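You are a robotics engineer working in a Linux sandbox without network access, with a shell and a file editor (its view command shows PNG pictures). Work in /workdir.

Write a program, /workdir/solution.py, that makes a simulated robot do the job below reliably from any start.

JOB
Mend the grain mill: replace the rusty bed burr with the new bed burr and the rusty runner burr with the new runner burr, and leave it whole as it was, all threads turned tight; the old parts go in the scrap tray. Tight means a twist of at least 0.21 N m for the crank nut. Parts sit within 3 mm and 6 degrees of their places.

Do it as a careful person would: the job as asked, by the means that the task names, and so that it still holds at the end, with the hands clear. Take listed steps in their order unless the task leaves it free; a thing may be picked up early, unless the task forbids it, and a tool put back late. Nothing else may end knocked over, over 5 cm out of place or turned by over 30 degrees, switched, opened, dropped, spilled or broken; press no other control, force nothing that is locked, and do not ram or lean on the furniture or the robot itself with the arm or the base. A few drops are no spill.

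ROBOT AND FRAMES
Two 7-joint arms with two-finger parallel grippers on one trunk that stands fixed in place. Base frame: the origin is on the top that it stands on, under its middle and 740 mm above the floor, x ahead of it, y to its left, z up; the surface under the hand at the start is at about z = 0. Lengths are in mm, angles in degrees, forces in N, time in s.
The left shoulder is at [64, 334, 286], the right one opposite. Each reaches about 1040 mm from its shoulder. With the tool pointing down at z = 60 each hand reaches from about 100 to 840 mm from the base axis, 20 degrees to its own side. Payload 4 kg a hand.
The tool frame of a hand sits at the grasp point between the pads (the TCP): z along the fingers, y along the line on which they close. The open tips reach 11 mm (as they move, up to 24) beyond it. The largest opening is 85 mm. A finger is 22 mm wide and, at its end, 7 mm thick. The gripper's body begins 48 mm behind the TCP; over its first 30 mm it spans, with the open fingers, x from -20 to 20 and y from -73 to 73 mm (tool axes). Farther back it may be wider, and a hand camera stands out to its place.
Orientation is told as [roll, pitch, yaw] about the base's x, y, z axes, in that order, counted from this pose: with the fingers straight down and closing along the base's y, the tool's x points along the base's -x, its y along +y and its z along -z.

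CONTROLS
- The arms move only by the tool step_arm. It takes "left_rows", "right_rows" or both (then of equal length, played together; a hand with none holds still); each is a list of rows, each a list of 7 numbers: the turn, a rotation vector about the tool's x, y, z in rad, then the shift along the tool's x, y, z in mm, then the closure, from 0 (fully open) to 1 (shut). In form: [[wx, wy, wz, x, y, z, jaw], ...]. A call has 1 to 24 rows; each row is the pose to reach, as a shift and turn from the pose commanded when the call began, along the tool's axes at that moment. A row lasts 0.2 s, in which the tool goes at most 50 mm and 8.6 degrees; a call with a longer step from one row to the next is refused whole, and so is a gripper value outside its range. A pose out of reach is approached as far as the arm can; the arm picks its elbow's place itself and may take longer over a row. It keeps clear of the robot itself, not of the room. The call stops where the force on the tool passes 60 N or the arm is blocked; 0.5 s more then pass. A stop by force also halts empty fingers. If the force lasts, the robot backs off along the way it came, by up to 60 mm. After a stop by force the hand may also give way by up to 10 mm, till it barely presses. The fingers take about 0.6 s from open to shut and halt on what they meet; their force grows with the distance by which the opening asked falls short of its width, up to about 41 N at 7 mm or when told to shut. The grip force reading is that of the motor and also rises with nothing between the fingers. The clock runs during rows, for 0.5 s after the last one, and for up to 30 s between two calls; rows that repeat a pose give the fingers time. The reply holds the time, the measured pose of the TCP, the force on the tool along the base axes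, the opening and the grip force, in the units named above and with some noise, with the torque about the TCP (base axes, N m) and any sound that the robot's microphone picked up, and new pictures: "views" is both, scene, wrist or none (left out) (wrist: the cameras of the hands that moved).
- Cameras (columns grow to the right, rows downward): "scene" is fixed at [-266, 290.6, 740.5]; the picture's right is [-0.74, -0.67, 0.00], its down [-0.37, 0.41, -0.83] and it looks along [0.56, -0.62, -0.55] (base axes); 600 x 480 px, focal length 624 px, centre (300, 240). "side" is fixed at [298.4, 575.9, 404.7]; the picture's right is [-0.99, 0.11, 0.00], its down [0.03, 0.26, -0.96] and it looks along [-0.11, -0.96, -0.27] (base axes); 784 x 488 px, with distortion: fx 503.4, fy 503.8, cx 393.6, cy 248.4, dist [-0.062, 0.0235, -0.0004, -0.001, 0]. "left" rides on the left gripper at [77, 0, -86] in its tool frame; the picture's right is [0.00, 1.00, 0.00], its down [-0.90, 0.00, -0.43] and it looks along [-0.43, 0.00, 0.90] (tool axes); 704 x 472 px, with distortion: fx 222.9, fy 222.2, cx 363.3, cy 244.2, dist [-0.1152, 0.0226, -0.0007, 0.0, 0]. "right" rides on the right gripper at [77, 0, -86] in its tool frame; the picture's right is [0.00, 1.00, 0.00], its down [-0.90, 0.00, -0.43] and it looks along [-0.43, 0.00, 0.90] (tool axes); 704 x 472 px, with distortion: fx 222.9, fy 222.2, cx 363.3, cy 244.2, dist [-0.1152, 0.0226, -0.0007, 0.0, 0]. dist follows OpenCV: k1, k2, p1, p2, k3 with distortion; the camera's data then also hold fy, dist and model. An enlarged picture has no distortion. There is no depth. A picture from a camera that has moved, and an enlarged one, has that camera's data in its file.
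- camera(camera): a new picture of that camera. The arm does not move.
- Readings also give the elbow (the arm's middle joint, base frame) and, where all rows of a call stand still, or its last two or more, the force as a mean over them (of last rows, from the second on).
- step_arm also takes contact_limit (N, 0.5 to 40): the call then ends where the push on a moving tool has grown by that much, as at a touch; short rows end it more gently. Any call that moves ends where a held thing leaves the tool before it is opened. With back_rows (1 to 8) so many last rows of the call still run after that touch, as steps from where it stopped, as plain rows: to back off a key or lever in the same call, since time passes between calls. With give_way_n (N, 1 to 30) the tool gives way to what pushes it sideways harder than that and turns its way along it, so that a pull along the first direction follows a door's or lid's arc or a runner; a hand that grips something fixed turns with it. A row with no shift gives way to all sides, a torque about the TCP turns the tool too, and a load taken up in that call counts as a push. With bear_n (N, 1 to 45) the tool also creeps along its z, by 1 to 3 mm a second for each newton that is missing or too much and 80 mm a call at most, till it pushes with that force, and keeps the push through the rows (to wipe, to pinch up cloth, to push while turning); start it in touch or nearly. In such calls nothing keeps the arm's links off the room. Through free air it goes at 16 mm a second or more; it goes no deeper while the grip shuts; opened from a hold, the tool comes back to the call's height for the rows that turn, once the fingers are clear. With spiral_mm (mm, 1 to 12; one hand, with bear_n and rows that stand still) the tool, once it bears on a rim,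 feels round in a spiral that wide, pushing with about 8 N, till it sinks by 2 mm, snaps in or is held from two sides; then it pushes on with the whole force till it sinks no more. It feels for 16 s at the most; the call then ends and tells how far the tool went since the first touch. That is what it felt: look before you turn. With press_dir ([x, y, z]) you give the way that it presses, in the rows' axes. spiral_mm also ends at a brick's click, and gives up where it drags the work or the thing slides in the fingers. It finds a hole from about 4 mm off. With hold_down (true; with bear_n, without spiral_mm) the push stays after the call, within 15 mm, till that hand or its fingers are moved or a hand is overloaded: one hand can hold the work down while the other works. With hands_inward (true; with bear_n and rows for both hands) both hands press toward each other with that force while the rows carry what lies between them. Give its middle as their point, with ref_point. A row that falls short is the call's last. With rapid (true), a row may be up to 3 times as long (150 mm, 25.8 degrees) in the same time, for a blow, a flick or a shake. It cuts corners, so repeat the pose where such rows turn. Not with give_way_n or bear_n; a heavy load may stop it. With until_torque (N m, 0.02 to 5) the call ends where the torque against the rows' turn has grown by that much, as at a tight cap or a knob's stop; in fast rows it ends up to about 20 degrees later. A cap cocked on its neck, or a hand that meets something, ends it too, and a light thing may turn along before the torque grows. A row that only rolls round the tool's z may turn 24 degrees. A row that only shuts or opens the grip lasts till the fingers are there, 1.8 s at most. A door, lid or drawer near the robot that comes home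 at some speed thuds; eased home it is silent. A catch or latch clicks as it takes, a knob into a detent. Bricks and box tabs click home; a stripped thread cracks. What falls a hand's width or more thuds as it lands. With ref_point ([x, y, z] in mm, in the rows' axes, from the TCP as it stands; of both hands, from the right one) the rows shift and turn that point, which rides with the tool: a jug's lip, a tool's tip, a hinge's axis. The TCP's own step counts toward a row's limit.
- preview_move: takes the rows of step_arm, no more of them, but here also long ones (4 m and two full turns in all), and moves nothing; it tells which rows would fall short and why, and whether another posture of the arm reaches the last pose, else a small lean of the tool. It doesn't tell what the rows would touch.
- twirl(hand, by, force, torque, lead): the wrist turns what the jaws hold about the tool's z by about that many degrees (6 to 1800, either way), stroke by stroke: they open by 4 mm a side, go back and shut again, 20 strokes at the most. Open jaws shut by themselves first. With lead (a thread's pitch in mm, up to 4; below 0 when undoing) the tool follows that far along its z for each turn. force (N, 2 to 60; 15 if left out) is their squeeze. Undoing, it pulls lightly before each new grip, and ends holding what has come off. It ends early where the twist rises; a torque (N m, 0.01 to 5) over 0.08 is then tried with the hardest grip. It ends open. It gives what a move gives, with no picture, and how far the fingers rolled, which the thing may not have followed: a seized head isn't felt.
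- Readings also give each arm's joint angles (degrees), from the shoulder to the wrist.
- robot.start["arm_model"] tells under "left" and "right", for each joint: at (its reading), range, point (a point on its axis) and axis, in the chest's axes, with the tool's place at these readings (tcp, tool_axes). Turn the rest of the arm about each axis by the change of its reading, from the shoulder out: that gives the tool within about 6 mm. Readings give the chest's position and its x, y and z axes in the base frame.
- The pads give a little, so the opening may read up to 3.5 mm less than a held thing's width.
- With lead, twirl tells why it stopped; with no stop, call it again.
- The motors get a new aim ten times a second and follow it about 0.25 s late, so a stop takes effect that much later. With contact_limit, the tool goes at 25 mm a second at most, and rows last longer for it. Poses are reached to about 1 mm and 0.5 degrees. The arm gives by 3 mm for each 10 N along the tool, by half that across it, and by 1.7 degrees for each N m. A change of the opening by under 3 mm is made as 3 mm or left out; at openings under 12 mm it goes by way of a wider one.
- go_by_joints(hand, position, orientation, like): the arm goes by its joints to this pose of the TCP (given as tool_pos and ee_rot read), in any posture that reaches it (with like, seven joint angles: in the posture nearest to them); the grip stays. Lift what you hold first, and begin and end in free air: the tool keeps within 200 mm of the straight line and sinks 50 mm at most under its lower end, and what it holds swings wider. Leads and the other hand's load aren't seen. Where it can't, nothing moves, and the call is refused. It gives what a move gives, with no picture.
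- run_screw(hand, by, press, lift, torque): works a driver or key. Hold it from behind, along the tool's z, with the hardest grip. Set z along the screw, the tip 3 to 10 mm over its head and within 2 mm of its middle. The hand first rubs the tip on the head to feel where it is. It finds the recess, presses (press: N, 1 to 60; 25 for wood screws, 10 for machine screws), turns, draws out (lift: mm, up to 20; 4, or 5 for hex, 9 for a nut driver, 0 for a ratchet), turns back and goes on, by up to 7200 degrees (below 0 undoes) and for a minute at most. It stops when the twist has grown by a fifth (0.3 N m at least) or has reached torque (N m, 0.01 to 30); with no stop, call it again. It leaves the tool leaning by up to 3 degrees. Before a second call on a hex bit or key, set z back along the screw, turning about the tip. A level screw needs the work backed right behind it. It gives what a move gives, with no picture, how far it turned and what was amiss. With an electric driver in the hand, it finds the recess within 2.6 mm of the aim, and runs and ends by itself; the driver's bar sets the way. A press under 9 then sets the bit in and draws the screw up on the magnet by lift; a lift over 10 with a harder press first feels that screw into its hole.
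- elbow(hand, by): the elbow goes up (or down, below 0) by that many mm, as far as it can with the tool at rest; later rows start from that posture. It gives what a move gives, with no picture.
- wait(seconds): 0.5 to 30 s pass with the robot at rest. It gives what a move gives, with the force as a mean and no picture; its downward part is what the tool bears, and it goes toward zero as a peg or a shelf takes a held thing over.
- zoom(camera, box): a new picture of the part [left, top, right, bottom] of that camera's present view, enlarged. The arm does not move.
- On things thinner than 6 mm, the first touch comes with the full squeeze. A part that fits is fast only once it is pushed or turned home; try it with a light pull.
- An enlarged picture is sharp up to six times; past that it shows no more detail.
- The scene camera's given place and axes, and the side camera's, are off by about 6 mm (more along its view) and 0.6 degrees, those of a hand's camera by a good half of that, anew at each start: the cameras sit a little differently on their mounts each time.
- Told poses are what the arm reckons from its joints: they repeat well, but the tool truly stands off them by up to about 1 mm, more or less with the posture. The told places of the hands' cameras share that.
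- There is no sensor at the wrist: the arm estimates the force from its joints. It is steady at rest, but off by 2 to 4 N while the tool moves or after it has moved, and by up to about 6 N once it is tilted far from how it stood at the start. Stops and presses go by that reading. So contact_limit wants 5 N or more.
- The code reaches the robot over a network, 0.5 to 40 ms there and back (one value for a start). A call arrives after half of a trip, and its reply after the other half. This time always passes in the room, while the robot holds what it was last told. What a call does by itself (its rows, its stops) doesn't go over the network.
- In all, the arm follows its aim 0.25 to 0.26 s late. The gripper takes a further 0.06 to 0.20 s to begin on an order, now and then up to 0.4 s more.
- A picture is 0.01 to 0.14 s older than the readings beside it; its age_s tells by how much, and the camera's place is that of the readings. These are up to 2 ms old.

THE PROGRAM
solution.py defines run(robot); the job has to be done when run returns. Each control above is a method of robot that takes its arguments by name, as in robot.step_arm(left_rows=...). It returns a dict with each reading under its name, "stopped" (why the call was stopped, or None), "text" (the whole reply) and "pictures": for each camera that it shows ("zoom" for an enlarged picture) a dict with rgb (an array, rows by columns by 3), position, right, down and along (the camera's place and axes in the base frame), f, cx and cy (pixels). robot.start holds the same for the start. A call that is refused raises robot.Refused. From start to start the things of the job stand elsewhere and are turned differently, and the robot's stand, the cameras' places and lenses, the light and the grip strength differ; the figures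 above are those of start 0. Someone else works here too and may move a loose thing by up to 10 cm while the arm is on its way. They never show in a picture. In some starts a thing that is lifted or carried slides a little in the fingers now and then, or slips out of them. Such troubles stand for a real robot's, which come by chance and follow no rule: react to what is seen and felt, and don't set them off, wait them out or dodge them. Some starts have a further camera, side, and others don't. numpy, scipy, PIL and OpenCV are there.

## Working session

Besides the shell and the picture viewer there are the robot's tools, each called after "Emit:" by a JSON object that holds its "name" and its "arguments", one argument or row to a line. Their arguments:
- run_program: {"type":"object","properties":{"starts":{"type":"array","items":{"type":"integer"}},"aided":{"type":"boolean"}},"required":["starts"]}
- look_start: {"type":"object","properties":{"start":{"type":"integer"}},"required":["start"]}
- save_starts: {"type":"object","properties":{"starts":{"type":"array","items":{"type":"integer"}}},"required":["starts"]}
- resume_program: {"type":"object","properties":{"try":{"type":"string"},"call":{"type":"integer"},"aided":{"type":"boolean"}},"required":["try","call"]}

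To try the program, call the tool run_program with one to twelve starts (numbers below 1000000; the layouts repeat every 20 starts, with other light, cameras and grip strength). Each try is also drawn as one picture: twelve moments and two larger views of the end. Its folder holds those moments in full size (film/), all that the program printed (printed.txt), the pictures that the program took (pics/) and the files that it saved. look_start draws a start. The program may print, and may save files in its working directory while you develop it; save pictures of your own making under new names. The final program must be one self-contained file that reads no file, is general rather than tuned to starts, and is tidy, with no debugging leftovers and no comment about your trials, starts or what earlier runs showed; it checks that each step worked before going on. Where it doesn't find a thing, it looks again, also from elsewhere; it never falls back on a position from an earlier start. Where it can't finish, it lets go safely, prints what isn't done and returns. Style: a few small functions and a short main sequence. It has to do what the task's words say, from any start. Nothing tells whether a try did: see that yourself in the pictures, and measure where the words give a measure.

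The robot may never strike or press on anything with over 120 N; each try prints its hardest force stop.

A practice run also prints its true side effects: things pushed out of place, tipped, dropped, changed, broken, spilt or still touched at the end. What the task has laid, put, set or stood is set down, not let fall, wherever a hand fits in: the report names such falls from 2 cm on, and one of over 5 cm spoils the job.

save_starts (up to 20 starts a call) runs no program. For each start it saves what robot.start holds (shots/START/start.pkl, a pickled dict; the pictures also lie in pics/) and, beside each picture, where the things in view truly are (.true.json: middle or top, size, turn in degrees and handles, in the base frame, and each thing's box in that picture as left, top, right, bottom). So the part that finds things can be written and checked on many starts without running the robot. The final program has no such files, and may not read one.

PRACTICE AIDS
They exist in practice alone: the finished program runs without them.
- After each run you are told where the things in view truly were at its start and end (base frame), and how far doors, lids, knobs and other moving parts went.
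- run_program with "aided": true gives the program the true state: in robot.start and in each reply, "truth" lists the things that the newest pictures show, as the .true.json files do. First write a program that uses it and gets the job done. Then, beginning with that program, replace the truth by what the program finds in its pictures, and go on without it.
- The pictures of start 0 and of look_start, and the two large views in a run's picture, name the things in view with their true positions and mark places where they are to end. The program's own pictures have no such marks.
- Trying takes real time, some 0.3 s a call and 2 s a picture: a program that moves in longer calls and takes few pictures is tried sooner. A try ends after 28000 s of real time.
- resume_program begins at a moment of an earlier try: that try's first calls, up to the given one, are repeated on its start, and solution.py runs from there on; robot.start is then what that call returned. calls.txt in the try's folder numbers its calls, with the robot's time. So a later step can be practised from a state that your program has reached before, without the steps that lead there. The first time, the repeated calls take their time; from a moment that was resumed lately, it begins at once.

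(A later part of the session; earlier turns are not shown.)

Emit:
{"name": "run_program", "arguments": {
  "starts": [140,141,144,145,147,148,149,152,153,155,157,159],
  "aided": true
}}

```text
start 140: the program ran to its end; ended at 955 s after 497 calls; force stops 0; side effects: mill scrap was pushed out of place; picture: runs/018_start140/film.png
truly, at the start (base frame, mm): new bed burr middle [305.0, -182.0, 6.0], turned -132.0 degrees; new runner burr middle [311.0, -84.0, 34.0], turned -96.0 degrees; mill hopper middle [190.0, -180.0, 120.0], turned -90.0 degrees; mill crank middle [190.0, -221.0, 182.0], turned -90.0 degrees; crank nut middle [190.0, -180.0, 181.0], turned -90.0 degrees; rusty runner burr middle [190.0, -180.0, 138.0], turned -90.0 degrees; scrap tray top [230.0, -470.0, 4.0], turned -90.0 degrees; mill leaflet middle [475.0, -85.0, 133.0], turned -85.0 degrees; votive candle middle [320.0, 100.0, 20.0], turned 101.0 degrees
truly, at the end (base frame, mm): new bed burr middle [305.0, -182.0, 6.0], turned -132.0 degrees; new runner burr middle [311.0, -84.0, 34.0], turned -96.0 degrees; mill hopper middle [190.0, -181.0, 120.0], turned -90.0 degrees; mill crank middle [186.0, -392.0, 10.0], turned 79.0 degrees; crank nut middle [249.0, -4.0, 8.0], turned -88.0 degrees; rusty runner burr middle [190.0, -180.0, 138.0], turned -90.0 degrees; scrap tray top [165.0, -486.0, 4.0], turned -121.0 degrees; scrap tray middle [165.0, -486.0, 11.0], turned -121.0 degrees
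ok take_off crank nut 192.3
the crank slipped in the fingers
the crank had to be pushed clear
the crank had to be pushed clear
the crank had to be pushed clear
the crank could not be gripped
the crank could not be gripped
FAILED take_off crank the time is up

start 141: the program ran to its end; ended at 961 s after 511 calls; force stops 0; side effects: mill nut on the floor; picture: runs/018_start141/film.png
truly, at the start (base frame, mm): new bed burr middle [157.0, 74.0, 6.0], turned 161.0 degrees; new runner burr middle [339.0, 32.0, 34.0], turned 152.0 degrees; mill hopper middle [290.0, -130.0, 120.0], turned -90.0 degrees; mill crank middle [290.0, -171.0, 182.0], turned -90.0 degrees; crank nut middle [290.0, -130.0, 181.0], turned -90.0 degrees; rusty runner burr middle [290.0, -130.0, 138.0], turned -90.0 degrees; scrap tray top [330.0, -420.0, 4.0], turned -90.0 degrees; scrap tray middle [330.0, -420.0, 11.0], turned -90.0 degrees
truly, at the end (base frame, mm): new bed burr middle [290.0, -130.0, 98.0], turned -90.0 degrees; new runner burr middle [290.0, -129.0, 138.0], turned 93.0 degrees; mill hopper middle [289.0, -130.0, 120.0], turned -101.0 degrees; mill crank middle [292.0, -171.0, 180.0], turned -87.0 degrees; crank nut middle [-163.0, -1554.0, -725.0], turned -127.0 degrees; rusty bed burr middle [334.0, -364.0, 10.0], turned -150.0 degrees; rusty runner burr middle [333.0, -452.0, 38.0], turned -150.0 degrees; scrap tray top [330.0, -420.0, 4.0], turned -90.0 degrees; mill leaflet middle [610.0, -92.0, 133.0], turned -100.0 degrees; scrap tray middle [330.0, -420.0, 11.0], turned -90.0 degrees; votive candle middle [420.0, 150.0, 20.0], turned 101.0 degrees
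the crank nut slipped in the fingers
FAILED take_off crank nut lost crank nut
ok take_off crank 396.3
the hopper slipped in the fingers
ok take_off hopper 435.1
ok scrap rusty runner burr 477.7
ok scrap rusty bed burr 507.5
the new bed burr slipped in the fingers
the new bed burr cannot be brought to its place
ok mount new bed burr 818.5
the new runner burr slipped in the fingers
ok mount new runner burr 902.2
ok mount hopper 929.8
ok mount crank 959.8
FAILED fasten crank nut lost crank nut

start 144: the program ran to its end; ended at 969 s after 493 calls; force stops 0; side effects: mill runner was dropped, not set down; mill runner old was dropped, not set down; mill crank was dropped, not set down; mill hopper was dropped, not set down; picture: runs/018_start144/film.png
truly, at the start (base frame, mm): new bed burr middle [9.0, -130.0, 6.0], turned 57.0 degrees; new runner burr middle [237.0, 37.0, 34.0], turned 92.0 degrees; mill hopper middle [190.0, -130.0, 120.0], turned -90.0 degrees; mill crank middle [190.0, -171.0, 182.0], turned -90.0 degrees; crank nut middle [190.0, -130.0, 181.0], turned -90.0 degrees; rusty runner burr middle [190.0, -130.0, 138.0], turned -90.0 degrees; scrap tray top [230.0, -420.0, 4.0], turned -90.0 degrees; mill leaflet middle [469.0, -257.0, 133.0], turned -88.0 degrees; votive candle middle [320.0, 150.0, 20.0], turned 101.0 degrees
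truly, at the end (base frame, mm): new bed burr middle [190.0, -130.0, 98.0], turned -178.0 degrees; new runner burr middle [190.0, -129.0, 138.0], turned 92.0 degrees; mill hopper middle [190.0, -130.0, 120.0], turned -164.0 degrees; mill crank middle [191.0, -170.0, 182.0], turned -89.0 degrees; crank nut middle [190.0, -130.0, 181.0], turned -42.0 degrees; rusty bed burr middle [234.0, -417.0, 10.0], turned -150.0 degrees; rusty runner burr middle [489.0, 103.0, 19.0], turned 146.0 degrees; scrap tray top [234.0, -457.0, 4.0], turned -90.0 degrees; mill leaflet middle [470.0, -257.0, 133.0], turned -89.0 degrees; votive candle middle [318.0, 149.0, 20.0], turned 101.0 degrees; scrap tray middle [234.0, -457.0, 11.0], turned -90.0 degrees
ok take_off crank nut 197.1
the crank slipped in the fingers
ok take_off crank 237.1
the hopper slipped in the fingers
ok take_off hopper 323.1
the rusty runner burr slipped in the fingers
something lies where the rusty runner burr was to go
something lies where the rusty runner burr was to go
the rusty runner burr cannot be brought to its place
the rusty runner burr cannot be brought to its place
the rusty runner burr cannot be brought to its place
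the rusty runner burr cannot be brought to its place
the rusty runner burr cannot be brought to its place
the rusty runner burr cannot be brought to its place
the rusty runner burr cannot be brought to its place
the rusty runner burr cannot be brought to its place
the rusty runner burr cannot be brought to its place
FAILED scrap rusty runner burr it keeps going wrong
ok scrap rusty bed burr 560.3
ok mount new bed burr 602.2
the new runner burr slipped in the fingers
the new runner burr slipped in the fingers
ok mount new runner burr 753.0
ok mount hopper 781.8
ok mount crank 829.6
FAILED fasten crank nut the time is up

start 145: the program ran to its end; ended at 951 s after 533 calls; force stops 0; side effects: mill runner on the floor; mill runner old was dropped, not set down; mill runner was dropped, not set down; mill bed was dropped, not set down; picture: runs/018_start145/film.png
truly, at the start (base frame, mm): new bed burr middle [214.0, -25.0, 6.0], turned -20.0 degrees; new runner burr middle [33.0, -121.0, 34.0], turned 72.0 degrees; mill hopper middle [190.0, -180.0, 120.0], turned -90.0 degrees; mill crank middle [190.0, -221.0, 182.0], turned -90.0 degrees; crank nut middle [190.0, -180.0, 181.0], turned -90.0 degrees; rusty runner burr middle [190.0, -180.0, 138.0], turned -90.0 degrees; scrap tray top [230.0, -470.0, 4.0], turned -90.0 degrees; mill leaflet middle [479.0, -185.0, 133.0], turned -92.0 degrees; scrap tray middle [230.0, -470.0, 11.0], turned -90.0 degrees; votive candle middle [320.0, 100.0, 20.0], turned 101.0 degrees
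truly, at the end (base frame, mm): new bed burr middle [190.0, -180.0, 98.0], turned 91.0 degrees; new runner burr middle [-908.0, -227.0, -706.0], turned -51.0 degrees; mill hopper middle [200.0, 69.0, 39.0], turned -141.0 degrees; mill crank middle [476.0, 171.0, 20.0], turned 40.0 degrees; crank nut middle [301.0, -31.0, 8.0], turned -84.0 degrees; rusty bed burr middle [231.0, -414.0, 10.0], turned -60.0 degrees; rusty runner burr middle [231.0, -525.0, 23.0], turned 97.0 degrees; scrap tray top [230.0, -470.0, 4.0], turned -90.0 degrees; scrap tray middle [230.0, -470.0, 11.0], turned -90.0 degrees; mill leaflet middle [479.0, -185.0, 133.0], turned -92.0 degrees
ok take_off crank nut 186.2
ok take_off crank 212.6
ok take_off hopper 238.2
the rusty runner burr slipped in the fingers
ok scrap rusty runner burr 271.9
ok scrap rusty bed burr 310.9
the new bed burr slipped in the fingers
ok mount new bed burr 409.6
the new runner burr slipped in the fingers
the new runner burr could not be gripped
the new runner burr could not be gripped
FAILED mount new runner burr lost new runner burr

start 147: the program ran to its end; ended at 1009 s after 553 calls; force stops 0; side effects: none; picture: runs/018_start147/film.png
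truly, at the start (base frame, mm): new bed burr middle [209.0, 154.0, 6.0], turned -74.0 degrees; new runner burr middle [363.0, -14.0, 34.0], turned -140.0 degrees; mill hopper middle [240.0, -130.0, 120.0], turned -90.0 degrees; mill crank middle [240.0, -171.0, 182.0], turned -90.0 degrees; crank nut middle [240.0, -130.0, 181.0], turned -90.0 degrees; rusty runner burr middle [240.0, -130.0, 138.0], turned -90.0 degrees; scrap tray top [280.0, -420.0, 4.0], turned -90.0 degrees; mill leaflet middle [564.0, -152.0, 133.0], turned -90.0 degrees
truly, at the end (base frame, mm): new runner burr middle [240.0, -130.0, 138.0], turned -92.0 degrees; mill hopper middle [240.0, -131.0, 120.0], turned -86.0 degrees; mill crank middle [239.0, -170.0, 182.0], turned -93.0 degrees; crank nut middle [240.0, -130.0, 181.0], turned -163.0 degrees; rusty bed burr middle [282.0, -380.0, 10.0], turned -149.0 degrees; rusty runner burr middle [283.0, -453.0, 38.0], turned -89.0 degrees; scrap tray top [280.0, -420.0, 4.0], turned -90.0 degrees; mill leaflet middle [564.0, -152.0, 133.0], turned -90.0 degrees; scrap tray middle [280.0, -420.0, 11.0], turned -90.0 degrees
ok take_off crank nut 187.6
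ok take_off crank 211.2
ok take_off hopper 234.4
ok scrap rusty runner burr 260.4
ok scrap rusty bed burr 291.9
ok mount new bed burr 360.7
the new runner burr slipped in the fingers
ok mount new runner burr 446.0
the hopper slipped in the fingers
ok mount hopper 514.7
the crank slipped in the fingers
the crank cannot be brought to its place
ok mount crank 763.9
the crank nut slipped in the fingers
ok fasten crank nut 1009.3

start 148: the program ran to its end; ended at 952 s after 550 calls; force stops 0; side effects: mill runner old was dropped, not set down; picture: runs/018_start148/film.png
truly, at the start (base frame, mm): new bed burr middle [69.0, 142.0, 6.0], turned 174.0 degrees; new runner burr middle [262.0, 114.0, 34.0], turned 20.0 degrees; mill hopper middle [140.0, -30.0, 120.0], turned -90.0 degrees; mill crank middle [140.0, -71.0, 182.0], turned -90.0 degrees; crank nut middle [140.0, -30.0, 181.0], turned -90.0 degrees; rusty runner burr middle [140.0, -30.0, 138.0], turned -90.0 degrees; scrap tray top [180.0, -320.0, 4.0], turned -90.0 degrees; mill leaflet middle [425.0, -139.0, 133.0], turned -88.0 degrees; scrap tray middle [180.0, -320.0, 11.0], turned -90.0 degrees
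truly, at the end (base frame, mm): new bed burr middle [69.0, 142.0, 6.0], turned 174.0 degrees; new runner burr middle [262.0, 114.0, 34.0], turned 20.0 degrees; mill hopper middle [474.0, 194.0, 39.0], turned -20.0 degrees; mill crank middle [282.0, 56.0, 20.0], turned 7.0 degrees; crank nut middle [375.0, 171.0, 8.0], turned 2.0 degrees; rusty bed burr middle [140.0, -30.0, 98.0], turned -90.0 degrees; rusty runner burr middle [448.0, -392.0, 19.0], turned -172.0 degrees; scrap tray top [180.0, -349.0, 4.0], turned -91.0 degrees; mill leaflet middle [455.0, -139.0, 133.0], turned -87.0 degrees; votive candle middle [270.0, 250.0, 20.0], turned 101.0 degrees; scrap tray middle [180.0, -349.0, 11.0], turned -91.0 degrees
ok take_off crank nut 188.4
the crank slipped in the fingers
ok take_off crank 228.6
ok take_off hopper 270.0
the rusty runner burr slipped in the fingers
the rusty runner burr could not be gripped
the rusty runner burr could not be gripped
the rusty runner burr could not be gripped
FAILED scrap rusty runner burr the time is up

start 149: the program ran to its end; ended at 960 s after 537 calls; force stops 0; side effects: none; picture: runs/018_start149/film.png
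truly, at the start (base frame, mm): new bed burr middle [156.0, 249.0, 6.0], turned 57.0 degrees; new runner burr middle [292.0, 77.0, 34.0], turned 176.0 degrees; mill hopper middle [240.0, -80.0, 120.0], turned -90.0 degrees; mill crank middle [240.0, -121.0, 182.0], turned -90.0 degrees; crank nut middle [240.0, -80.0, 181.0], turned -90.0 degrees; rusty runner burr middle [240.0, -80.0, 138.0], turned -90.0 degrees; scrap tray top [280.0, -370.0, 4.0], turned -90.0 degrees; mill leaflet middle [462.0, -72.0, 133.0], turned -90.0 degrees; votive candle middle [370.0, 200.0, 20.0], turned 101.0 degrees
truly, at the end (base frame, mm): new bed burr middle [188.0, 196.0, 6.0], turned 60.0 degrees; new runner burr middle [250.0, 95.0, 34.0], turned -148.0 degrees; mill hopper middle [240.0, -80.0, 120.0], turned -90.0 degrees; mill crank middle [240.0, -121.0, 182.0], turned -89.0 degrees; crank nut middle [100.0, -181.0, 8.0], turned 20.0 degrees; rusty runner burr middle [240.0, -80.0, 138.0], turned -90.0 degrees; scrap tray top [280.0, -370.0, 4.0], turned -90.0 degrees; scrap tray middle [280.0, -370.0, 11.0], turned -90.0 degrees; mill leaflet middle [462.0, -72.0, 133.0], turned -90.0 degrees
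the new bed burr had to be pushed clear
ok shove new bed burr 96.1
the new runner burr had to be pushed clear
ok shove new runner burr 149.8
fetched first
fetched first
fetched first
fetched first
fetched first
fetched first
fetched first
fetched first
fetched first
fetched first
fetched first
fetched first
FAILED tumble new runner burr it keeps going wrong
the new runner burr had to be pushed clear
ok shove new runner burr 581.0
ok take_off new runner burr 581.0
ok take_off crank nut 715.7
the crank nut had to be pushed clear
ok shove crank nut 748.2
fetched first
the crank nut slipped in the fingers
fetched first
fetched first
FAILED tumble crank nut the time is up

start 152: the program ran to its end; ended at 954 s after 414 calls; force stops 0; side effects: none; picture: runs/018_start152/film.png
truly, at the start (base frame, mm): new bed burr middle [154.0, 90.0, 6.0], turned 110.0 degrees; new runner burr middle [373.0, 27.0, 34.0], turned 127.0 degrees; mill hopper middle [290.0, -130.0, 120.0], turned -90.0 degrees; mill crank middle [290.0, -171.0, 182.0], turned -90.0 degrees; crank nut middle [290.0, -130.0, 181.0], turned -90.0 degrees; rusty runner burr middle [290.0, -130.0, 138.0], turned -90.0 degrees; scrap tray top [330.0, -420.0, 4.0], turned -90.0 degrees; mill leaflet middle [557.0, -136.0, 133.0], turned -82.0 degrees; votive candle middle [420.0, 150.0, 20.0], turned 101.0 degrees; scrap tray middle [330.0, -420.0, 11.0], turned -90.0 degrees
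truly, at the end (base frame, mm): new bed burr middle [154.0, 90.0, 6.0], turned 110.0 degrees; new runner burr middle [373.0, 27.0, 34.0], turned 127.0 degrees; mill hopper middle [290.0, -130.0, 120.0], turned -90.0 degrees; mill crank middle [290.0, -172.0, 180.0], turned -90.0 degrees; crank nut middle [461.0, -188.0, 14.0], turned -73.0 degrees; rusty runner burr middle [290.0, -130.0, 138.0], turned -90.0 degrees; scrap tray top [330.0, -420.0, 4.0], turned -90.0 degrees; mill leaflet middle [559.0, -135.0, 133.0], turned -82.0 degrees; scrap tray middle [330.0, -420.0, 11.0], turned -90.0 degrees; votive candle middle [420.0, 150.0, 20.0], turned 101.0 degrees
the crank nut slipped in the fingers
the crank nut had to be pushed clear
the crank nut had to be pushed clear
the crank nut had to be pushed clear
the crank nut had to be pushed clear
the crank nut had to be pushed clear
the crank nut had to be pushed clear
the crank nut had to be pushed clear
the crank nut had to be pushed clear
the crank nut had to be pushed clear
the crank nut had to be pushed clear
FAILED take_off crank nut the time is up

start 153: the program ran to its end; ended at 841 s after 490 calls; force stops 0; side effects: none; picture: runs/018_start153/film.png
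truly, at the start (base frame, mm): new bed burr middle [106.0, 87.0, 6.0], turned -92.0 degrees; new runner burr middle [274.0, 69.0, 34.0], turned -26.0 degrees; mill hopper middle [190.0, -80.0, 120.0], turned -90.0 degrees; mill crank middle [190.0, -121.0, 182.0], turned -90.0 degrees; crank nut middle [190.0, -80.0, 181.0], turned -90.0 degrees; rusty runner burr middle [190.0, -80.0, 138.0], turned -90.0 degrees; scrap tray top [230.0, -370.0, 4.0], turned -90.0 degrees; mill leaflet middle [505.0, 44.0, 133.0], turned -88.0 degrees; scrap tray middle [230.0, -370.0, 11.0], turned -90.0 degrees
truly, at the end (base frame, mm): new bed burr middle [106.0, 87.0, 6.0], turned -92.0 degrees; new runner burr middle [274.0, 69.0, 34.0], turned -26.0 degrees; mill hopper middle [199.0, 95.0, 39.0], turned -60.0 degrees; mill crank middle [482.0, 412.0, 20.0], turned 125.0 degrees; crank nut middle [324.0, -180.0, 8.0], turned -125.0 degrees; rusty bed burr middle [190.0, -80.0, 98.0], turned -90.0 degrees; rusty runner burr middle [190.0, -80.0, 138.0], turned -90.0 degrees; scrap tray top [230.0, -370.0, 4.0], turned -90.0 degrees; stoneware mug middle [320.0, 380.0, 46.0], turned 166.0 degrees; votive candle middle [320.0, 200.0, 20.0], turned 101.0 degrees; mill leaflet middle [505.0, 44.0, 133.0], turned -88.0 degrees
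ok take_off crank nut 182.6
ok take_off crank 211.3
the crank had to be pushed clear
ok shove crank 247.3
ok take_off hopper 286.7
fetched first
fetched first
fetched first
fetched first
fetched first
fetched first
fetched first
fetched first
fetched first
fetched first
fetched first
fetched first
FAILED tumble hopper it keeps going wrong
the hopper had to be pushed clear
ok shove hopper 643.9
ok take_off hopper 643.9
fetched first
the crank slipped in the fingers
ok tumble crank 737.8
the crank had to be pushed clear
ok shove crank 823.0
ok take_off crank 823.0

start 155: the program ran to its end; ended at 977 s after 518 calls; force stops 0; side effects: none; picture: runs/018_start155/film.png
truly, at the start (base frame, mm): new bed burr middle [238.0, 116.0, 6.0], turned 53.0 degrees; new runner burr middle [157.0, 26.0, 34.0], turned -99.0 degrees; mill hopper middle [240.0, -130.0, 120.0], turned -90.0 degrees; mill crank middle [240.0, -171.0, 182.0], turned -90.0 degrees; crank nut middle [240.0, -130.0, 181.0], turned -90.0 degrees; rusty runner burr middle [240.0, -130.0, 138.0], turned -90.0 degrees; scrap tray top [280.0, -420.0, 4.0], turned -90.0 degrees; mill leaflet middle [481.0, -212.0, 133.0], turned -86.0 degrees; scrap tray middle [280.0, -420.0, 11.0], turned -90.0 degrees
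truly, at the end (base frame, mm): new bed burr middle [240.0, -130.0, 98.0], turned 88.0 degrees; new runner burr middle [240.0, -130.0, 138.0], turned -87.0 degrees; mill hopper middle [240.0, -129.0, 120.0], turned -90.0 degrees; mill crank middle [241.0, -171.0, 182.0], turned -88.0 degrees; crank nut middle [240.0, -130.0, 181.0], turned -170.0 degrees; rusty bed burr middle [282.0, -381.0, 10.0], turned -149.0 degrees; rusty runner burr middle [283.0, -450.0, 38.0], turned -90.0 degrees; scrap tray top [280.0, -420.0, 4.0], turned -90.0 degrees; mill leaflet middle [483.0, -214.0, 133.0], turned -86.0 degrees; scrap tray middle [280.0, -420.0, 11.0], turned -90.0 degrees; votive candle middle [370.0, 150.0, 20.0], turned 101.0 degrees
ok take_off crank nut 190.9
ok take_off crank 218.4
the hopper slipped in the fingers
ok take_off hopper 264.3
ok scrap rusty runner burr 306.1
ok scrap rusty bed burr 336.7
the new bed burr slipped in the fingers
ok mount new bed burr 460.2
the new runner burr slipped in the fingers
ok mount new runner burr 536.3
ok mount hopper 564.5
the crank slipped in the fingers
ok mount crank 777.1
the crank nut slipped in the fingers
ok fasten crank nut 976.9

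start 157: the program ran to its end; ended at 656 s after 296 calls; force stops 0; side effects: none; picture: runs/018_start157/film.png
truly, at the start (base frame, mm): new bed burr middle [207.0, 81.0, 6.0], turned -47.0 degrees; new runner burr middle [103.0, -22.0, 34.0], turned 38.0 degrees; mill hopper middle [240.0, -130.0, 120.0], turned -90.0 degrees; mill crank middle [240.0, -171.0, 182.0], turned -90.0 degrees; crank nut middle [240.0, -130.0, 181.0], turned -90.0 degrees; rusty runner burr middle [240.0, -130.0, 138.0], turned -90.0 degrees; scrap tray top [280.0, -420.0, 4.0], turned -90.0 degrees; mill leaflet middle [525.0, -231.0, 133.0], turned -94.0 degrees; scrap tray middle [280.0, -420.0, 11.0], turned -90.0 degrees
truly, at the end (base frame, mm): new bed burr middle [207.0, 81.0, 6.0], turned -47.0 degrees; new runner burr middle [103.0, -22.0, 34.0], turned 38.0 degrees; mill hopper middle [210.0, -126.0, 168.0], turned -93.0 degrees; mill crank middle [372.0, -158.0, 20.0], turned -82.0 degrees; crank nut middle [300.0, 45.0, 8.0], turned -80.0 degrees; rusty bed burr middle [240.0, -130.0, 98.0], turned -90.0 degrees; rusty runner burr middle [241.0, -130.0, 138.0], turned -89.0 degrees; scrap tray top [280.0, -420.0, 4.0], turned -90.0 degrees; votive candle middle [370.0, 150.0, 20.0], turned 101.0 degrees; mill leaflet middle [530.0, -231.0, 133.0], turned -95.0 degrees; stoneware mug middle [370.0, 330.0, 46.0], turned 166.0 degrees
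ok take_off crank nut 185.6
the crank slipped in the fingers
ok take_off crank 221.4
the hopper slipped in the fingers
FAILED take_off hopper lost hopper

start 159: the program ran to its end; ended at 1003 s after 539 calls; force stops 0; side effects: mill crank was dropped, not set down; mill nut was dropped, not set down; mill runner was dropped, not set down; picture: runs/018_start159/film.png
truly, at the start (base frame, mm): new bed burr middle [282.0, 278.0, 6.0], turned -164.0 degrees; new runner burr middle [215.0, 111.0, 34.0], turned 46.0 degrees; mill hopper middle [340.0, -30.0, 120.0], turned -90.0 degrees; mill crank middle [340.0, -71.0, 182.0], turned -90.0 degrees; crank nut middle [340.0, -30.0, 181.0], turned -90.0 degrees; rusty runner burr middle [340.0, -30.0, 138.0], turned -90.0 degrees; scrap tray top [380.0, -320.0, 4.0], turned -90.0 degrees; mill leaflet middle [605.0, -64.0, 133.0], turned -98.0 degrees; scrap tray middle [380.0, -320.0, 11.0], turned -90.0 degrees
truly, at the end (base frame, mm): new bed burr middle [340.0, -30.0, 98.0], turned -90.0 degrees; new runner burr middle [340.0, -29.0, 138.0], turned 1.0 degrees; mill hopper middle [340.0, -29.0, 120.0], turned -90.0 degrees; mill crank middle [341.0, -70.0, 182.0], turned -89.0 degrees; crank nut middle [340.0, -30.0, 181.0], turned 46.0 degrees; rusty bed burr middle [381.0, -281.0, 10.0], turned -90.0 degrees; rusty runner burr middle [381.0, -353.0, 38.0], turned -150.0 degrees; scrap tray top [380.0, -320.0, 4.0], turned -90.0 degrees; mill leaflet middle [605.0, -64.0, 133.0], turned -98.0 degrees; scrap tray middle [380.0, -320.0, 11.0], turned -90.0 degrees; votive candle middle [470.0, 250.0, 20.0], turned 101.0 degrees
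the crank nut slipped in the fingers
ok take_off crank nut 210.8
ok take_off crank 249.5
ok take_off hopper 276.7
the rusty runner burr slipped in the fingers
ok scrap rusty runner burr 409.0
ok scrap rusty bed burr 439.5
ok mount new bed burr 507.2
the new runner burr slipped in the fingers
the new runner burr slipped in the fingers
ok mount new runner burr 693.9
ok mount hopper 720.0
the crank slipped in the fingers
ok mount crank 853.1
ok fasten crank nut 1002.7
```

```bash
cd /workdir; cp -r src tmp/src_v7b; for s in 140 141 144 145 147 148 152 155 157 159; do echo "== $s"; grep -h "MISHAP\|FOUND\|WRONG\|NOTFOUND\|nudged\|FAILED\|DROP\|Traceback" runs/018_start$s/log.txt | sed "s/'name': '[a-z ]*', //; s/'size': \[[^]]*\], //; s/, 'foot_top_z.*//" | cut -c1-170; done
```

```text
== 140
DROP crank row 0
MISHAP the crank slipped in the fingers
FOUND crank err 4.1 lean err 1.2 (232.3 -451.9 19.2 y86.8 l129.8) {'centre': [217.0, -406.0, 15.0], 'yaw': 88.0, 'tilt': 131
nudged by [  0. 103.   0.] left at z 30 from (230.7 -452.2 19.2 y88.6 l129.8)
MISHAP the crank had to be pushed clear
WRONG crank err 160.1 lean err 10.0 (115.5 -547.4 24.4 y-21.3 l127.0) {'centre': [197.0, -392.0, 14.0], 'yaw': 74.0, 'tilt': 137
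nudged by [ 27. -99.   0.] right at z 30 from (115.5 -547.4 24.4 y-21.3 l127.0)
MISHAP the crank had to be pushed clear
WRONG crank err 178.4 lean err 39.0 (186.3 -610.4 19.2 y130.4 l127.0) {'centre': [188.0, -393.0, 10.0], 'yaw': 81.0, 'tilt': 166
nudged by [-63.  36.   0.] right at z 30 from (185.2 -609.7 19.2 y133.3 l127.0)
MISHAP the crank had to be pushed clear
WRONG crank err 164.8 lean err 37.5 (140.1 -583.8 30.2 y136.0 l127.5) {'centre': [184.0, -392.0, 10.0], 'yaw': 77.0, 'tilt': 165
MISHAP the crank could not be gripped
WRONG crank err 167.1 lean err 37.5 (139.1 -585.3 27.7 y137.4 l127.5) {'centre': [184.0, -392.0, 10.0], 'yaw': 77.0, 'tilt': 165
MISHAP the crank could not be gripped
WRONG crank err 167.8 lean err 37.9 (140.0 -585.0 27.7 y140.2 l127.1) {'centre': [184.0, -392.0, 10.0], 'yaw': 77.0, 'tilt': 165
FAILED take_off crank the time is up
== 141
DROP crank nut row 1
MISHAP the crank nut slipped in the fingers
NOTFOUND crank nut (281.0 -130.2 242.4 y73.7 l0.2) {'centre': [-163.0, -1554.0, -725.0], 'yaw': -127.0, 'tilt': 90
FAILED take_off crank nut lost crank nut
DROP hopper row 5
MISHAP the hopper slipped in the fingers
FOUND hopper err 1.2 lean err 0.0 (282.2 187.0 0.0 y-77.3 l0.0) {'centre': [282.0, 188.0, 39.0], 'yaw': -90.0, 'tilt': 0
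DROP new bed burr row 17
MISHAP the new bed burr slipped in the fingers
FOUND new bed burr err 1.5 lean err 0.0 (508.7 135.5 12.0 y40.2 l180.0) {'centre': [509.0, 137.0, 6.0], 'yaw': -49.0, 'tilt': 180
MISHAP the new bed burr cannot be brought to its place
DROP new runner burr row 4
MISHAP the new runner burr slipped in the fingers
FOUND new runner burr err 0.6 lean err 0.0 (329.2 40.5 0.0 y-29.7 l0.0) {'centre': [329.0, 41.0, 34.0], 'yaw': 152.0, 'tilt': 0
NOTFOUND crank nut (281.0 -130.2 242.4 y73.7 l0.2) {'centre': [-163.0, -1554.0, -725.0], 'yaw': -127.0, 'tilt': 90
FAILED fasten crank nut lost crank nut
== 144
DROP crank row 6
MISHAP the crank slipped in the fingers
FOUND crank err 0.3 lean err 0.0 (268.9 1.3 0.0 y13.9 l0.0) {'centre': [309.0, 11.0, 20.0], 'yaw': 14.0, 'tilt': 0
DROP hopper row 1
MISHAP the hopper slipped in the fingers
FOUND hopper err 0.9 lean err 0.0 (189.7 -130.7 81.0 y-83.3 l0.0) {'centre': [190.0, -130.0, 120.0], 'yaw': -158.0, 'tilt': 0
DROP rusty runner burr row 3
MISHAP the rusty runner burr slipped in the fingers
FOUND rusty runner burr err 1.3 lean err 0.6 (124.2 -297.1 31.5 y-111.8 l111.4) {'centre': [153.0, -308.0, 19.0], 'yaw': 158.0, 'tilt': 112
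MISHAP something lies where the rusty runner burr was to go
MISHAP something lies where the rusty runner burr was to go
MISHAP the rusty runner burr cannot be brought to its place
MISHAP the rusty runner burr cannot be brought to its place
MISHAP the rusty runner burr cannot be brought to its place
MISHAP the rusty runner burr cannot be brought to its place
MISHAP the rusty runner burr cannot be brought to its place
MISHAP the rusty runner burr cannot be brought to its place
MISHAP the rusty runner burr cannot be brought to its place
MISHAP the rusty runner burr cannot be brought to its place
MISHAP the rusty runner burr cannot be brought to its place
FAILED scrap rusty runner burr it keeps going wrong
DROP new runner burr row 8
MISHAP the new runner burr slipped in the fingers
FOUND new runner burr err 0.6 lean err 0.0 (161.0 151.4 0.0 y107.6 l0.0) {'centre': [161.0, 152.0, 34.0], 'yaw': 106.0, 'tilt': 0
MISHAP the new runner burr slipped in the fingers
FOUND new runner burr err 1.1 lean err 0.0 (154.6 120.1 0.0 y-95.2 l0.0) {'centre': [154.0, 121.0, 34.0], 'yaw': 87.0, 'tilt': 0
FAILED fasten crank nut the time is up
== 145
DROP rusty runner burr row 6
MISHAP the rusty runner burr slipped in the fingers
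FOUND rusty runner burr err 4.6 lean err 0.6 (229.9 -495.3 31.4 y-85.9 l111.4) {'centre': [231.0, -525.0, 23.0], 'yaw': 97.0, 'tilt': 112
DROP new bed burr row 19
MISHAP the new bed burr slipped in the fingers
FOUND new bed burr err 1.6 lean err 0.0 (518.4 122.8 0.0 y-136.7 l0.0) {'centre': [517.0, 122.0, 6.0], 'yaw': 44.0, 'tilt': 0
DROP new runner burr row 7
MISHAP the new runner burr slipped in the fingers
WRONG new runner burr err 1377.2 lean err 9.2 (192.0 -180.0 90.0 y3.0 l9.2) {'centre': [-908.0, -227.0, -706.0], 'yaw': -51.0, 'tilt': 0
MISHAP the new runner burr could not be gripped
WRONG new runner burr err 1378.0 lean err 0.0 (191.0 -179.1 89.9 y73.7 l0.0) {'centre': [-908.0, -227.0, -706.0], 'yaw': -51.0, 'tilt': 0
MISHAP the new runner burr could not be gripped
NOTFOUND new runner burr (191.0 -179.1 89.9 y94.5 l0.0) {'centre': [-908.0, -227.0, -706.0], 'yaw': -51.0, 'tilt': 0
FAILED mount new runner burr lost new runner burr
== 147
DROP new runner burr row 0
MISHAP the new runner burr slipped in the fingers
FOUND new runner burr err 1.1 lean err 0.0 (239.9 -128.9 104.0 y-76.6 l0.0) {'centre': [240.0, -130.0, 138.0], 'yaw': -80.0, 'tilt': 0
DROP hopper row 7
MISHAP the hopper slipped in the fingers
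FOUND hopper err 1.2 lean err 0.0 (239.9 -128.9 81.0 y-89.7 l0.0) {'centre': [240.0, -130.0, 120.0], 'yaw': -87.0, 'tilt': 0
DROP crank row 11
MISHAP the crank slipped in the fingers
FOUND crank err 3.0 lean err 0.0 (189.7 158.0 15.0 y104.1 l90.0) {'centre': [158.0, 191.0, 13.0], 'yaw': 106.0, 'tilt': 90
MISHAP the crank cannot be brought to its place
DROP crank nut row 9
MISHAP the crank nut slipped in the fingers
FOUND crank nut err 0.9 lean err 0.0 (288.5 -157.5 81.0 y-14.6 l0.0) {'centre': [288.0, -158.0, 89.0], 'yaw': -121.0, 'tilt': 0
== 148
DROP crank row 4
MISHAP the crank slipped in the fingers
FOUND crank err 1.9 lean err 0.0 (243.0 52.0 0.0 y6.4 l0.0) {'centre': [282.0, 56.0, 20.0], 'yaw': 7.0, 'tilt': 0
DROP rusty runner burr row 3
MISHAP the rusty runner burr slipped in the fingers
WRONG rusty runner burr err 482.5 lean err 104.9 (141.6 -28.8 90.2 y105.3 l7.1) {'centre': [448.0, -392.0, 19.0], 'yaw': -172.0, 'tilt': 112
MISHAP the rusty runner burr could not be gripped
WRONG rusty runner burr err 486.2 lean err 112.0 (141.3 -29.5 89.1 y-146.6 l0.0) {'centre': [448.0, -392.0, 19.0], 'yaw': -172.0, 'tilt': 112
MISHAP the rusty runner burr could not be gripped
WRONG rusty runner burr err 486.4 lean err 112.0 (141.3 -29.5 90.4 y-62.7 l0.0) {'centre': [448.0, -392.0, 19.0], 'yaw': -172.0, 'tilt': 112
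MISHAP the rusty runner burr could not be gripped
WRONG rusty runner burr err 482.5 lean err 103.3 (140.3 -28.9 89.6 y143.3 l8.7) {'centre': [448.0, -392.0, 19.0], 'yaw': -172.0, 'tilt': 112
FAILED scrap rusty runner burr the time is up
== 152
MISHAP the crank nut slipped in the fingers
FOUND crank nut err 1.0 lean err 0.0 (468.8 -182.6 14.6 y104.4 l90.0) {'centre': [461.0, -185.0, 14.0], 'yaw': -73.0, 'tilt': 90
nudged by [-35. -61.   0.] left at z 41 from (468.8 -182.6 14.6 y104.4 l90.0)
MISHAP the crank nut had to be pushed clear
FOUND crank nut err 1.0 lean err 0.0 (469.1 -184.9 14.6 y-76.4 l90.0) {'centre': [461.0, -187.0, 14.0], 'yaw': -74.0, 'tilt': 90
nudged by [-40.   0.   0.] left at z 41 from (469.1 -184.9 14.6 y-76.4 l90.0)
MISHAP the crank nut had to be pushed clear
FOUND crank nut err 1.1 lean err 0.0 (469.2 -184.7 14.6 y-74.0 l90.0) {'centre': [461.0, -187.0, 14.0], 'yaw': -74.0, 'tilt': 90
nudged by [-40.   0.   0.] left at z 41 from (469.2 -184.7 14.6 y-74.0 l90.0)
MISHAP the crank nut had to be pushed clear
FOUND crank nut err 1.2 lean err 0.0 (469.4 -185.1 14.6 y-75.4 l90.0) {'centre': [461.0, -187.0, 14.0], 'yaw': -74.0, 'tilt': 90
nudged by [-40.   0.   0.] left at z 41 from (469.4 -185.1 14.6 y-75.4 l90.0)
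MISHAP the crank nut had to be pushed clear
FOUND crank nut err 1.2 lean err 0.0 (469.3 -184.9 14.6 y-75.9 l90.0) {'centre': [461.0, -187.0, 14.0], 'yaw': -74.0, 'tilt': 90
nudged by [-40.   0.   0.] left at z 41 from (469.3 -184.9 14.6 y-75.9 l90.0)
MISHAP the crank nut had to be pushed clear
FOUND crank nut err 1.1 lean err 0.0 (469.0 -184.8 14.6 y103.0 l90.0) {'centre': [461.0, -187.0, 14.0], 'yaw': -73.0, 'tilt': 90
nudged by [-49.  49.   0.] left at z 41 from (469.0 -184.8 14.6 y103.0 l90.0)
MISHAP the crank nut had to be pushed clear
FOUND crank nut err 1.2 lean err 0.0 (469.2 -184.8 14.6 y-73.3 l90.0) {'centre': [461.0, -187.0, 14.0], 'yaw': -73.0, 'tilt': 90
nudged by [-40.   0.   0.] left at z 41 from (469.2 -184.8 14.6 y-73.3 l90.0)
MISHAP the crank nut had to be pushed clear
FOUND crank nut err 0.7 lean err 0.0 (468.6 -183.8 14.6 y-77.3 l90.0) {'centre': [461.0, -186.0, 15.0], 'yaw': -73.0, 'tilt': 90
nudged by [-49.  49.   0.] left at z 41 from (468.6 -183.8 14.6 y-77.3 l90.0)
MISHAP the crank nut had to be pushed clear
FOUND crank nut err 1.2 lean err 0.0 (469.4 -186.5 14.6 y104.0 l90.0) {'centre': [461.0, -188.0, 15.0], 'yaw': -73.0, 'tilt': 90
nudged by [-40.   0.   0.] left at z 41 from (469.4 -186.5 14.6 y104.0 l90.0)
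MISHAP the crank nut had to be pushed clear
FOUND crank nut err 1.1 lean err 0.0 (469.2 -185.0 14.6 y-76.4 l90.0) {'centre': [461.0, -187.0, 14.0], 'yaw': -73.0, 'tilt': 90
nudged by [-40.   0.   0.] left at z 41 from (469.2 -185.0 14.6 y-76.4 l90.0)
MISHAP the crank nut had to be pushed clear
NOTFOUND crank nut (441.2 -185.0 14.6 y-76.4 l90.0) {'centre': [461.0, -188.0, 14.0], 'yaw': -73.0, 'tilt': 90
FAILED take_off crank nut the time is up
== 155
MISHAP the hopper slipped in the fingers
FOUND hopper err 1.4 lean err 0.0 (84.7 -148.9 0.0 y-60.0 l0.0) {'centre': [84.0, -150.0, 39.0], 'yaw': -61.0, 'tilt': 0
DROP new bed burr row 5
MISHAP the new bed burr slipped in the fingers
FOUND new bed burr err 1.7 lean err 0.0 (252.8 118.7 0.0 y-27.4 l0.0) {'centre': [253.0, 117.0, 6.0], 'yaw': 62.0, 'tilt': 0
DROP new runner burr row 9
MISHAP the new runner burr slipped in the fingers
FOUND new runner burr err 1.1 lean err 0.0 (240.2 -128.9 104.0 y95.0 l0.0) {'centre': [240.0, -130.0, 138.0], 'yaw': -88.0, 'tilt': 0
DROP crank row 14
MISHAP the crank slipped in the fingers
FOUND crank err 1.1 lean err 0.6 (202.6 65.7 15.7 y-62.7 l163.6) {'centre': [224.0, 25.0, 8.0], 'yaw': -63.0, 'tilt': 163
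DROP crank nut row 7
MISHAP the crank nut slipped in the fingers
FOUND crank nut err 1.5 lean err 0.0 (284.4 6.3 0.0 y-15.9 l0.0) {'centre': [284.0, 5.0, 8.0], 'yaw': -145.0, 'tilt': 0
== 157
DROP crank row 4
MISHAP the crank slipped in the fingers
FOUND crank err 1.2 lean err 0.0 (365.5 -117.2 0.0 y-82.5 l0.0) {'centre': [372.0, -158.0, 20.0], 'yaw': -82.0, 'tilt': 0
DROP hopper row 3
MISHAP the hopper slipped in the fingers
NOTFOUND hopper (166.9 -125.5 216.0 y-77.9 l0.0) {'centre': [210.0, -126.0, 168.0], 'yaw': -93.0, 'tilt': 65
FAILED take_off hopper lost hopper
== 159
DROP crank nut row 5
MISHAP the crank nut slipped in the fingers
FOUND crank nut err 1.8 lean err 0.0 (227.4 54.3 0.0 y44.8 l0.0) {'centre': [227.0, 56.0, 8.0], 'yaw': 116.0, 'tilt': 0
DROP rusty runner burr row 0
MISHAP the rusty runner burr slipped in the fingers
FOUND rusty runner burr err 1.0 lean err 0.0 (340.8 -30.6 104.0 y175.5 l0.0) {'centre': [340.0, -30.0, 138.0], 'yaw': -113.0, 'tilt': 0
DROP new runner burr row 2
MISHAP the new runner burr slipped in the fingers
FOUND new runner burr err 2.0 lean err 0.0 (115.3 43.4 0.0 y147.3 l0.0) {'centre': [114.0, 45.0, 34.0], 'yaw': -33.0, 'tilt': 0
MISHAP the new runner burr slipped in the fingers
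FOUND new runner burr err 1.5 lean err 0.0 (109.3 55.6 0.0 y57.1 l0.0) {'centre': [109.0, 57.0, 34.0], 'yaw': -32.0, 'tilt': 0
DROP crank row 7
MISHAP the crank slipped in the fingers
FOUND crank err 1.2 lean err 0.0 (142.6 88.4 0.0 y-143.5 l0.0) {'centre': [109.0, 65.0, 20.0], 'yaw': -144.0, 'tilt': 0
```

```bash
cd /workdir; sh lgs.sh 018_start152 'FOUND crank nut' 22 2>/dev/null | cut -c1-210 | head -50; ls runs/018_start152/e*.jpg | head -3; ls runs/018_start140/e*.jpg | head -20; ls runs/018_start157/e*.jpg; cat lgs.sh
```

```text
FOUND crank nut err 1.0 lean err 0.0 (468.8 -182.6 14.6 y104.4 l90.0) 
travel room 20 reach 3 via []
  #108 t257.5 l 22  p [272.2, 542.3, 451.2] r [0.0, 0.2, -135.1] F [-1.0, 0.6, -0.3] w 84.7 gf 0.0 q [22, -6, 60, 82, 5, 100, -6]  
  #109 t261.3 l go_by 0  p [272.4, 542.1, 450.7] r [-0.1, 0.2, -135.1] F [-2.1, 0.2, 0.6] w 84.7 gf 0.1 q [-27, -2, 16, 82, 0, 99, 0]  
try 69.0 [-53. 654.  41.  83.  30.   0.] [-59. 684.  41.  89.  30.   0.]
preview 12 ok
preview 13 ok
travel room 20 reach 3 via [316, 181]
  #112 t276.7 l 22  p [509.0, -20.0, 224.5] r [-0.2, 25.2, -147.5] F [-1.4, 2.1, -0.5] w 0.0 gf 30.4 q [42, 37, -15, 75, 37, 71, -100]  
  #113 t278.8 l 8  p [450.2, -193.7, 132.1] r [0.4, 30.1, -150.1] F [0.1, 0.2, 1.2] w 0.0 gf 30.7 q [62, 58, -12, 52, 41, 78, -110]  
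  #114 t283.3 l 19 contact_limit=8 p [450.7, -195.7, 52.6] r [0.2, 29.8, -149.9] F [-0.7, -1.2, 0.6] w 0.0 gf 30.1 q [62, 64, -11, 54, 42, 72, -115] stopped in row 19 (left hand): the force on the tool changed 
  #115 t284.8 l 5  p [450.3, -195.3, 142.7] r [0.2, 29.8, -150.0] F [1.2, -0.2, 0.1] w 0.0 gf 30.2 q [62, 58, -12, 50, 40, 80, -109]  
nudged by [-35. -61.   0.] left at z 41 from (468.8 -182.6 14.6 y104.4 l90.0)
MISHAP the crank nut had to be pushed clear
try 46.9 [-63. 552. 250. -38.   0.   0.]
preview 6 ok
preview 7 ok
travel room 20 reach 3 via [163, 270]
  #119 t289.9 l 22  p [314.0, -161.0, 249.8] r [0.2, -0.3, 79.9] F [-0.5, 0.2, -0.1] w 85.1 gf 0.1 q [37, 46, -57, 64, 37, 86, 12]  
  #120 t292.0 l elbow 0  p [313.8, -160.8, 250.2] r [0.2, -0.3, 79.9] F [-1.1, 0.3, 0.4] w 85.1 gf 0.0 q [53, 37, -16, 65, 10, 78, 30]  left hand out of reach, approached as far as the arm can: row 1
try 46.7 [-48. 552. 250.  38.   0.   0.]
preview 4 ok
preview 3 ok
runs/018_start152/e091.jpg
runs/018_start152/e107.jpg
runs/018_start152/e138.jpg
runs/018_start140/e113.jpg
runs/018_start140/e129.jpg
runs/018_start140/e144.jpg
runs/018_start140/e153.jpg
runs/018_start140/e206.jpg
runs/018_start140/e238.jpg
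runs/018_start140/e336.jpg
runs/018_start140/e399.jpg
runs/018_start140/e473.jpg
runs/018_start157/e118.jpg
runs/018_start157/e147.jpg
runs/018_start157/e156.jpg
runs/018_start157/e165.jpg
runs/018_start157/e180.jpg
runs/018_start157/e189.jpg
runs/018_start157/e204.jpg
runs/018_start157/e213.jpg
runs/018_start157/e228.jpg
runs/018_start157/e237.jpg
runs/018_start157/e252.jpg
runs/018_start157/e261.jpg
runs/018_start157/e276.jpg
runs/018_start157/e285.jpg
runs/018_start157/e294.jpg
# lgs.sh RUN_START 'from pattern' N : compact log excerpt
grep -A$3 -m1 -- "$2" runs/$1/log.txt | grep -v "pic #" | sed "s/ Tz [^ ]*//; s/ \[[0-9]*\] t/ t/; s/step_ //; s/{'name.*//; s/every row is in reach/ok/" | cut -c1-${4:-230}
```

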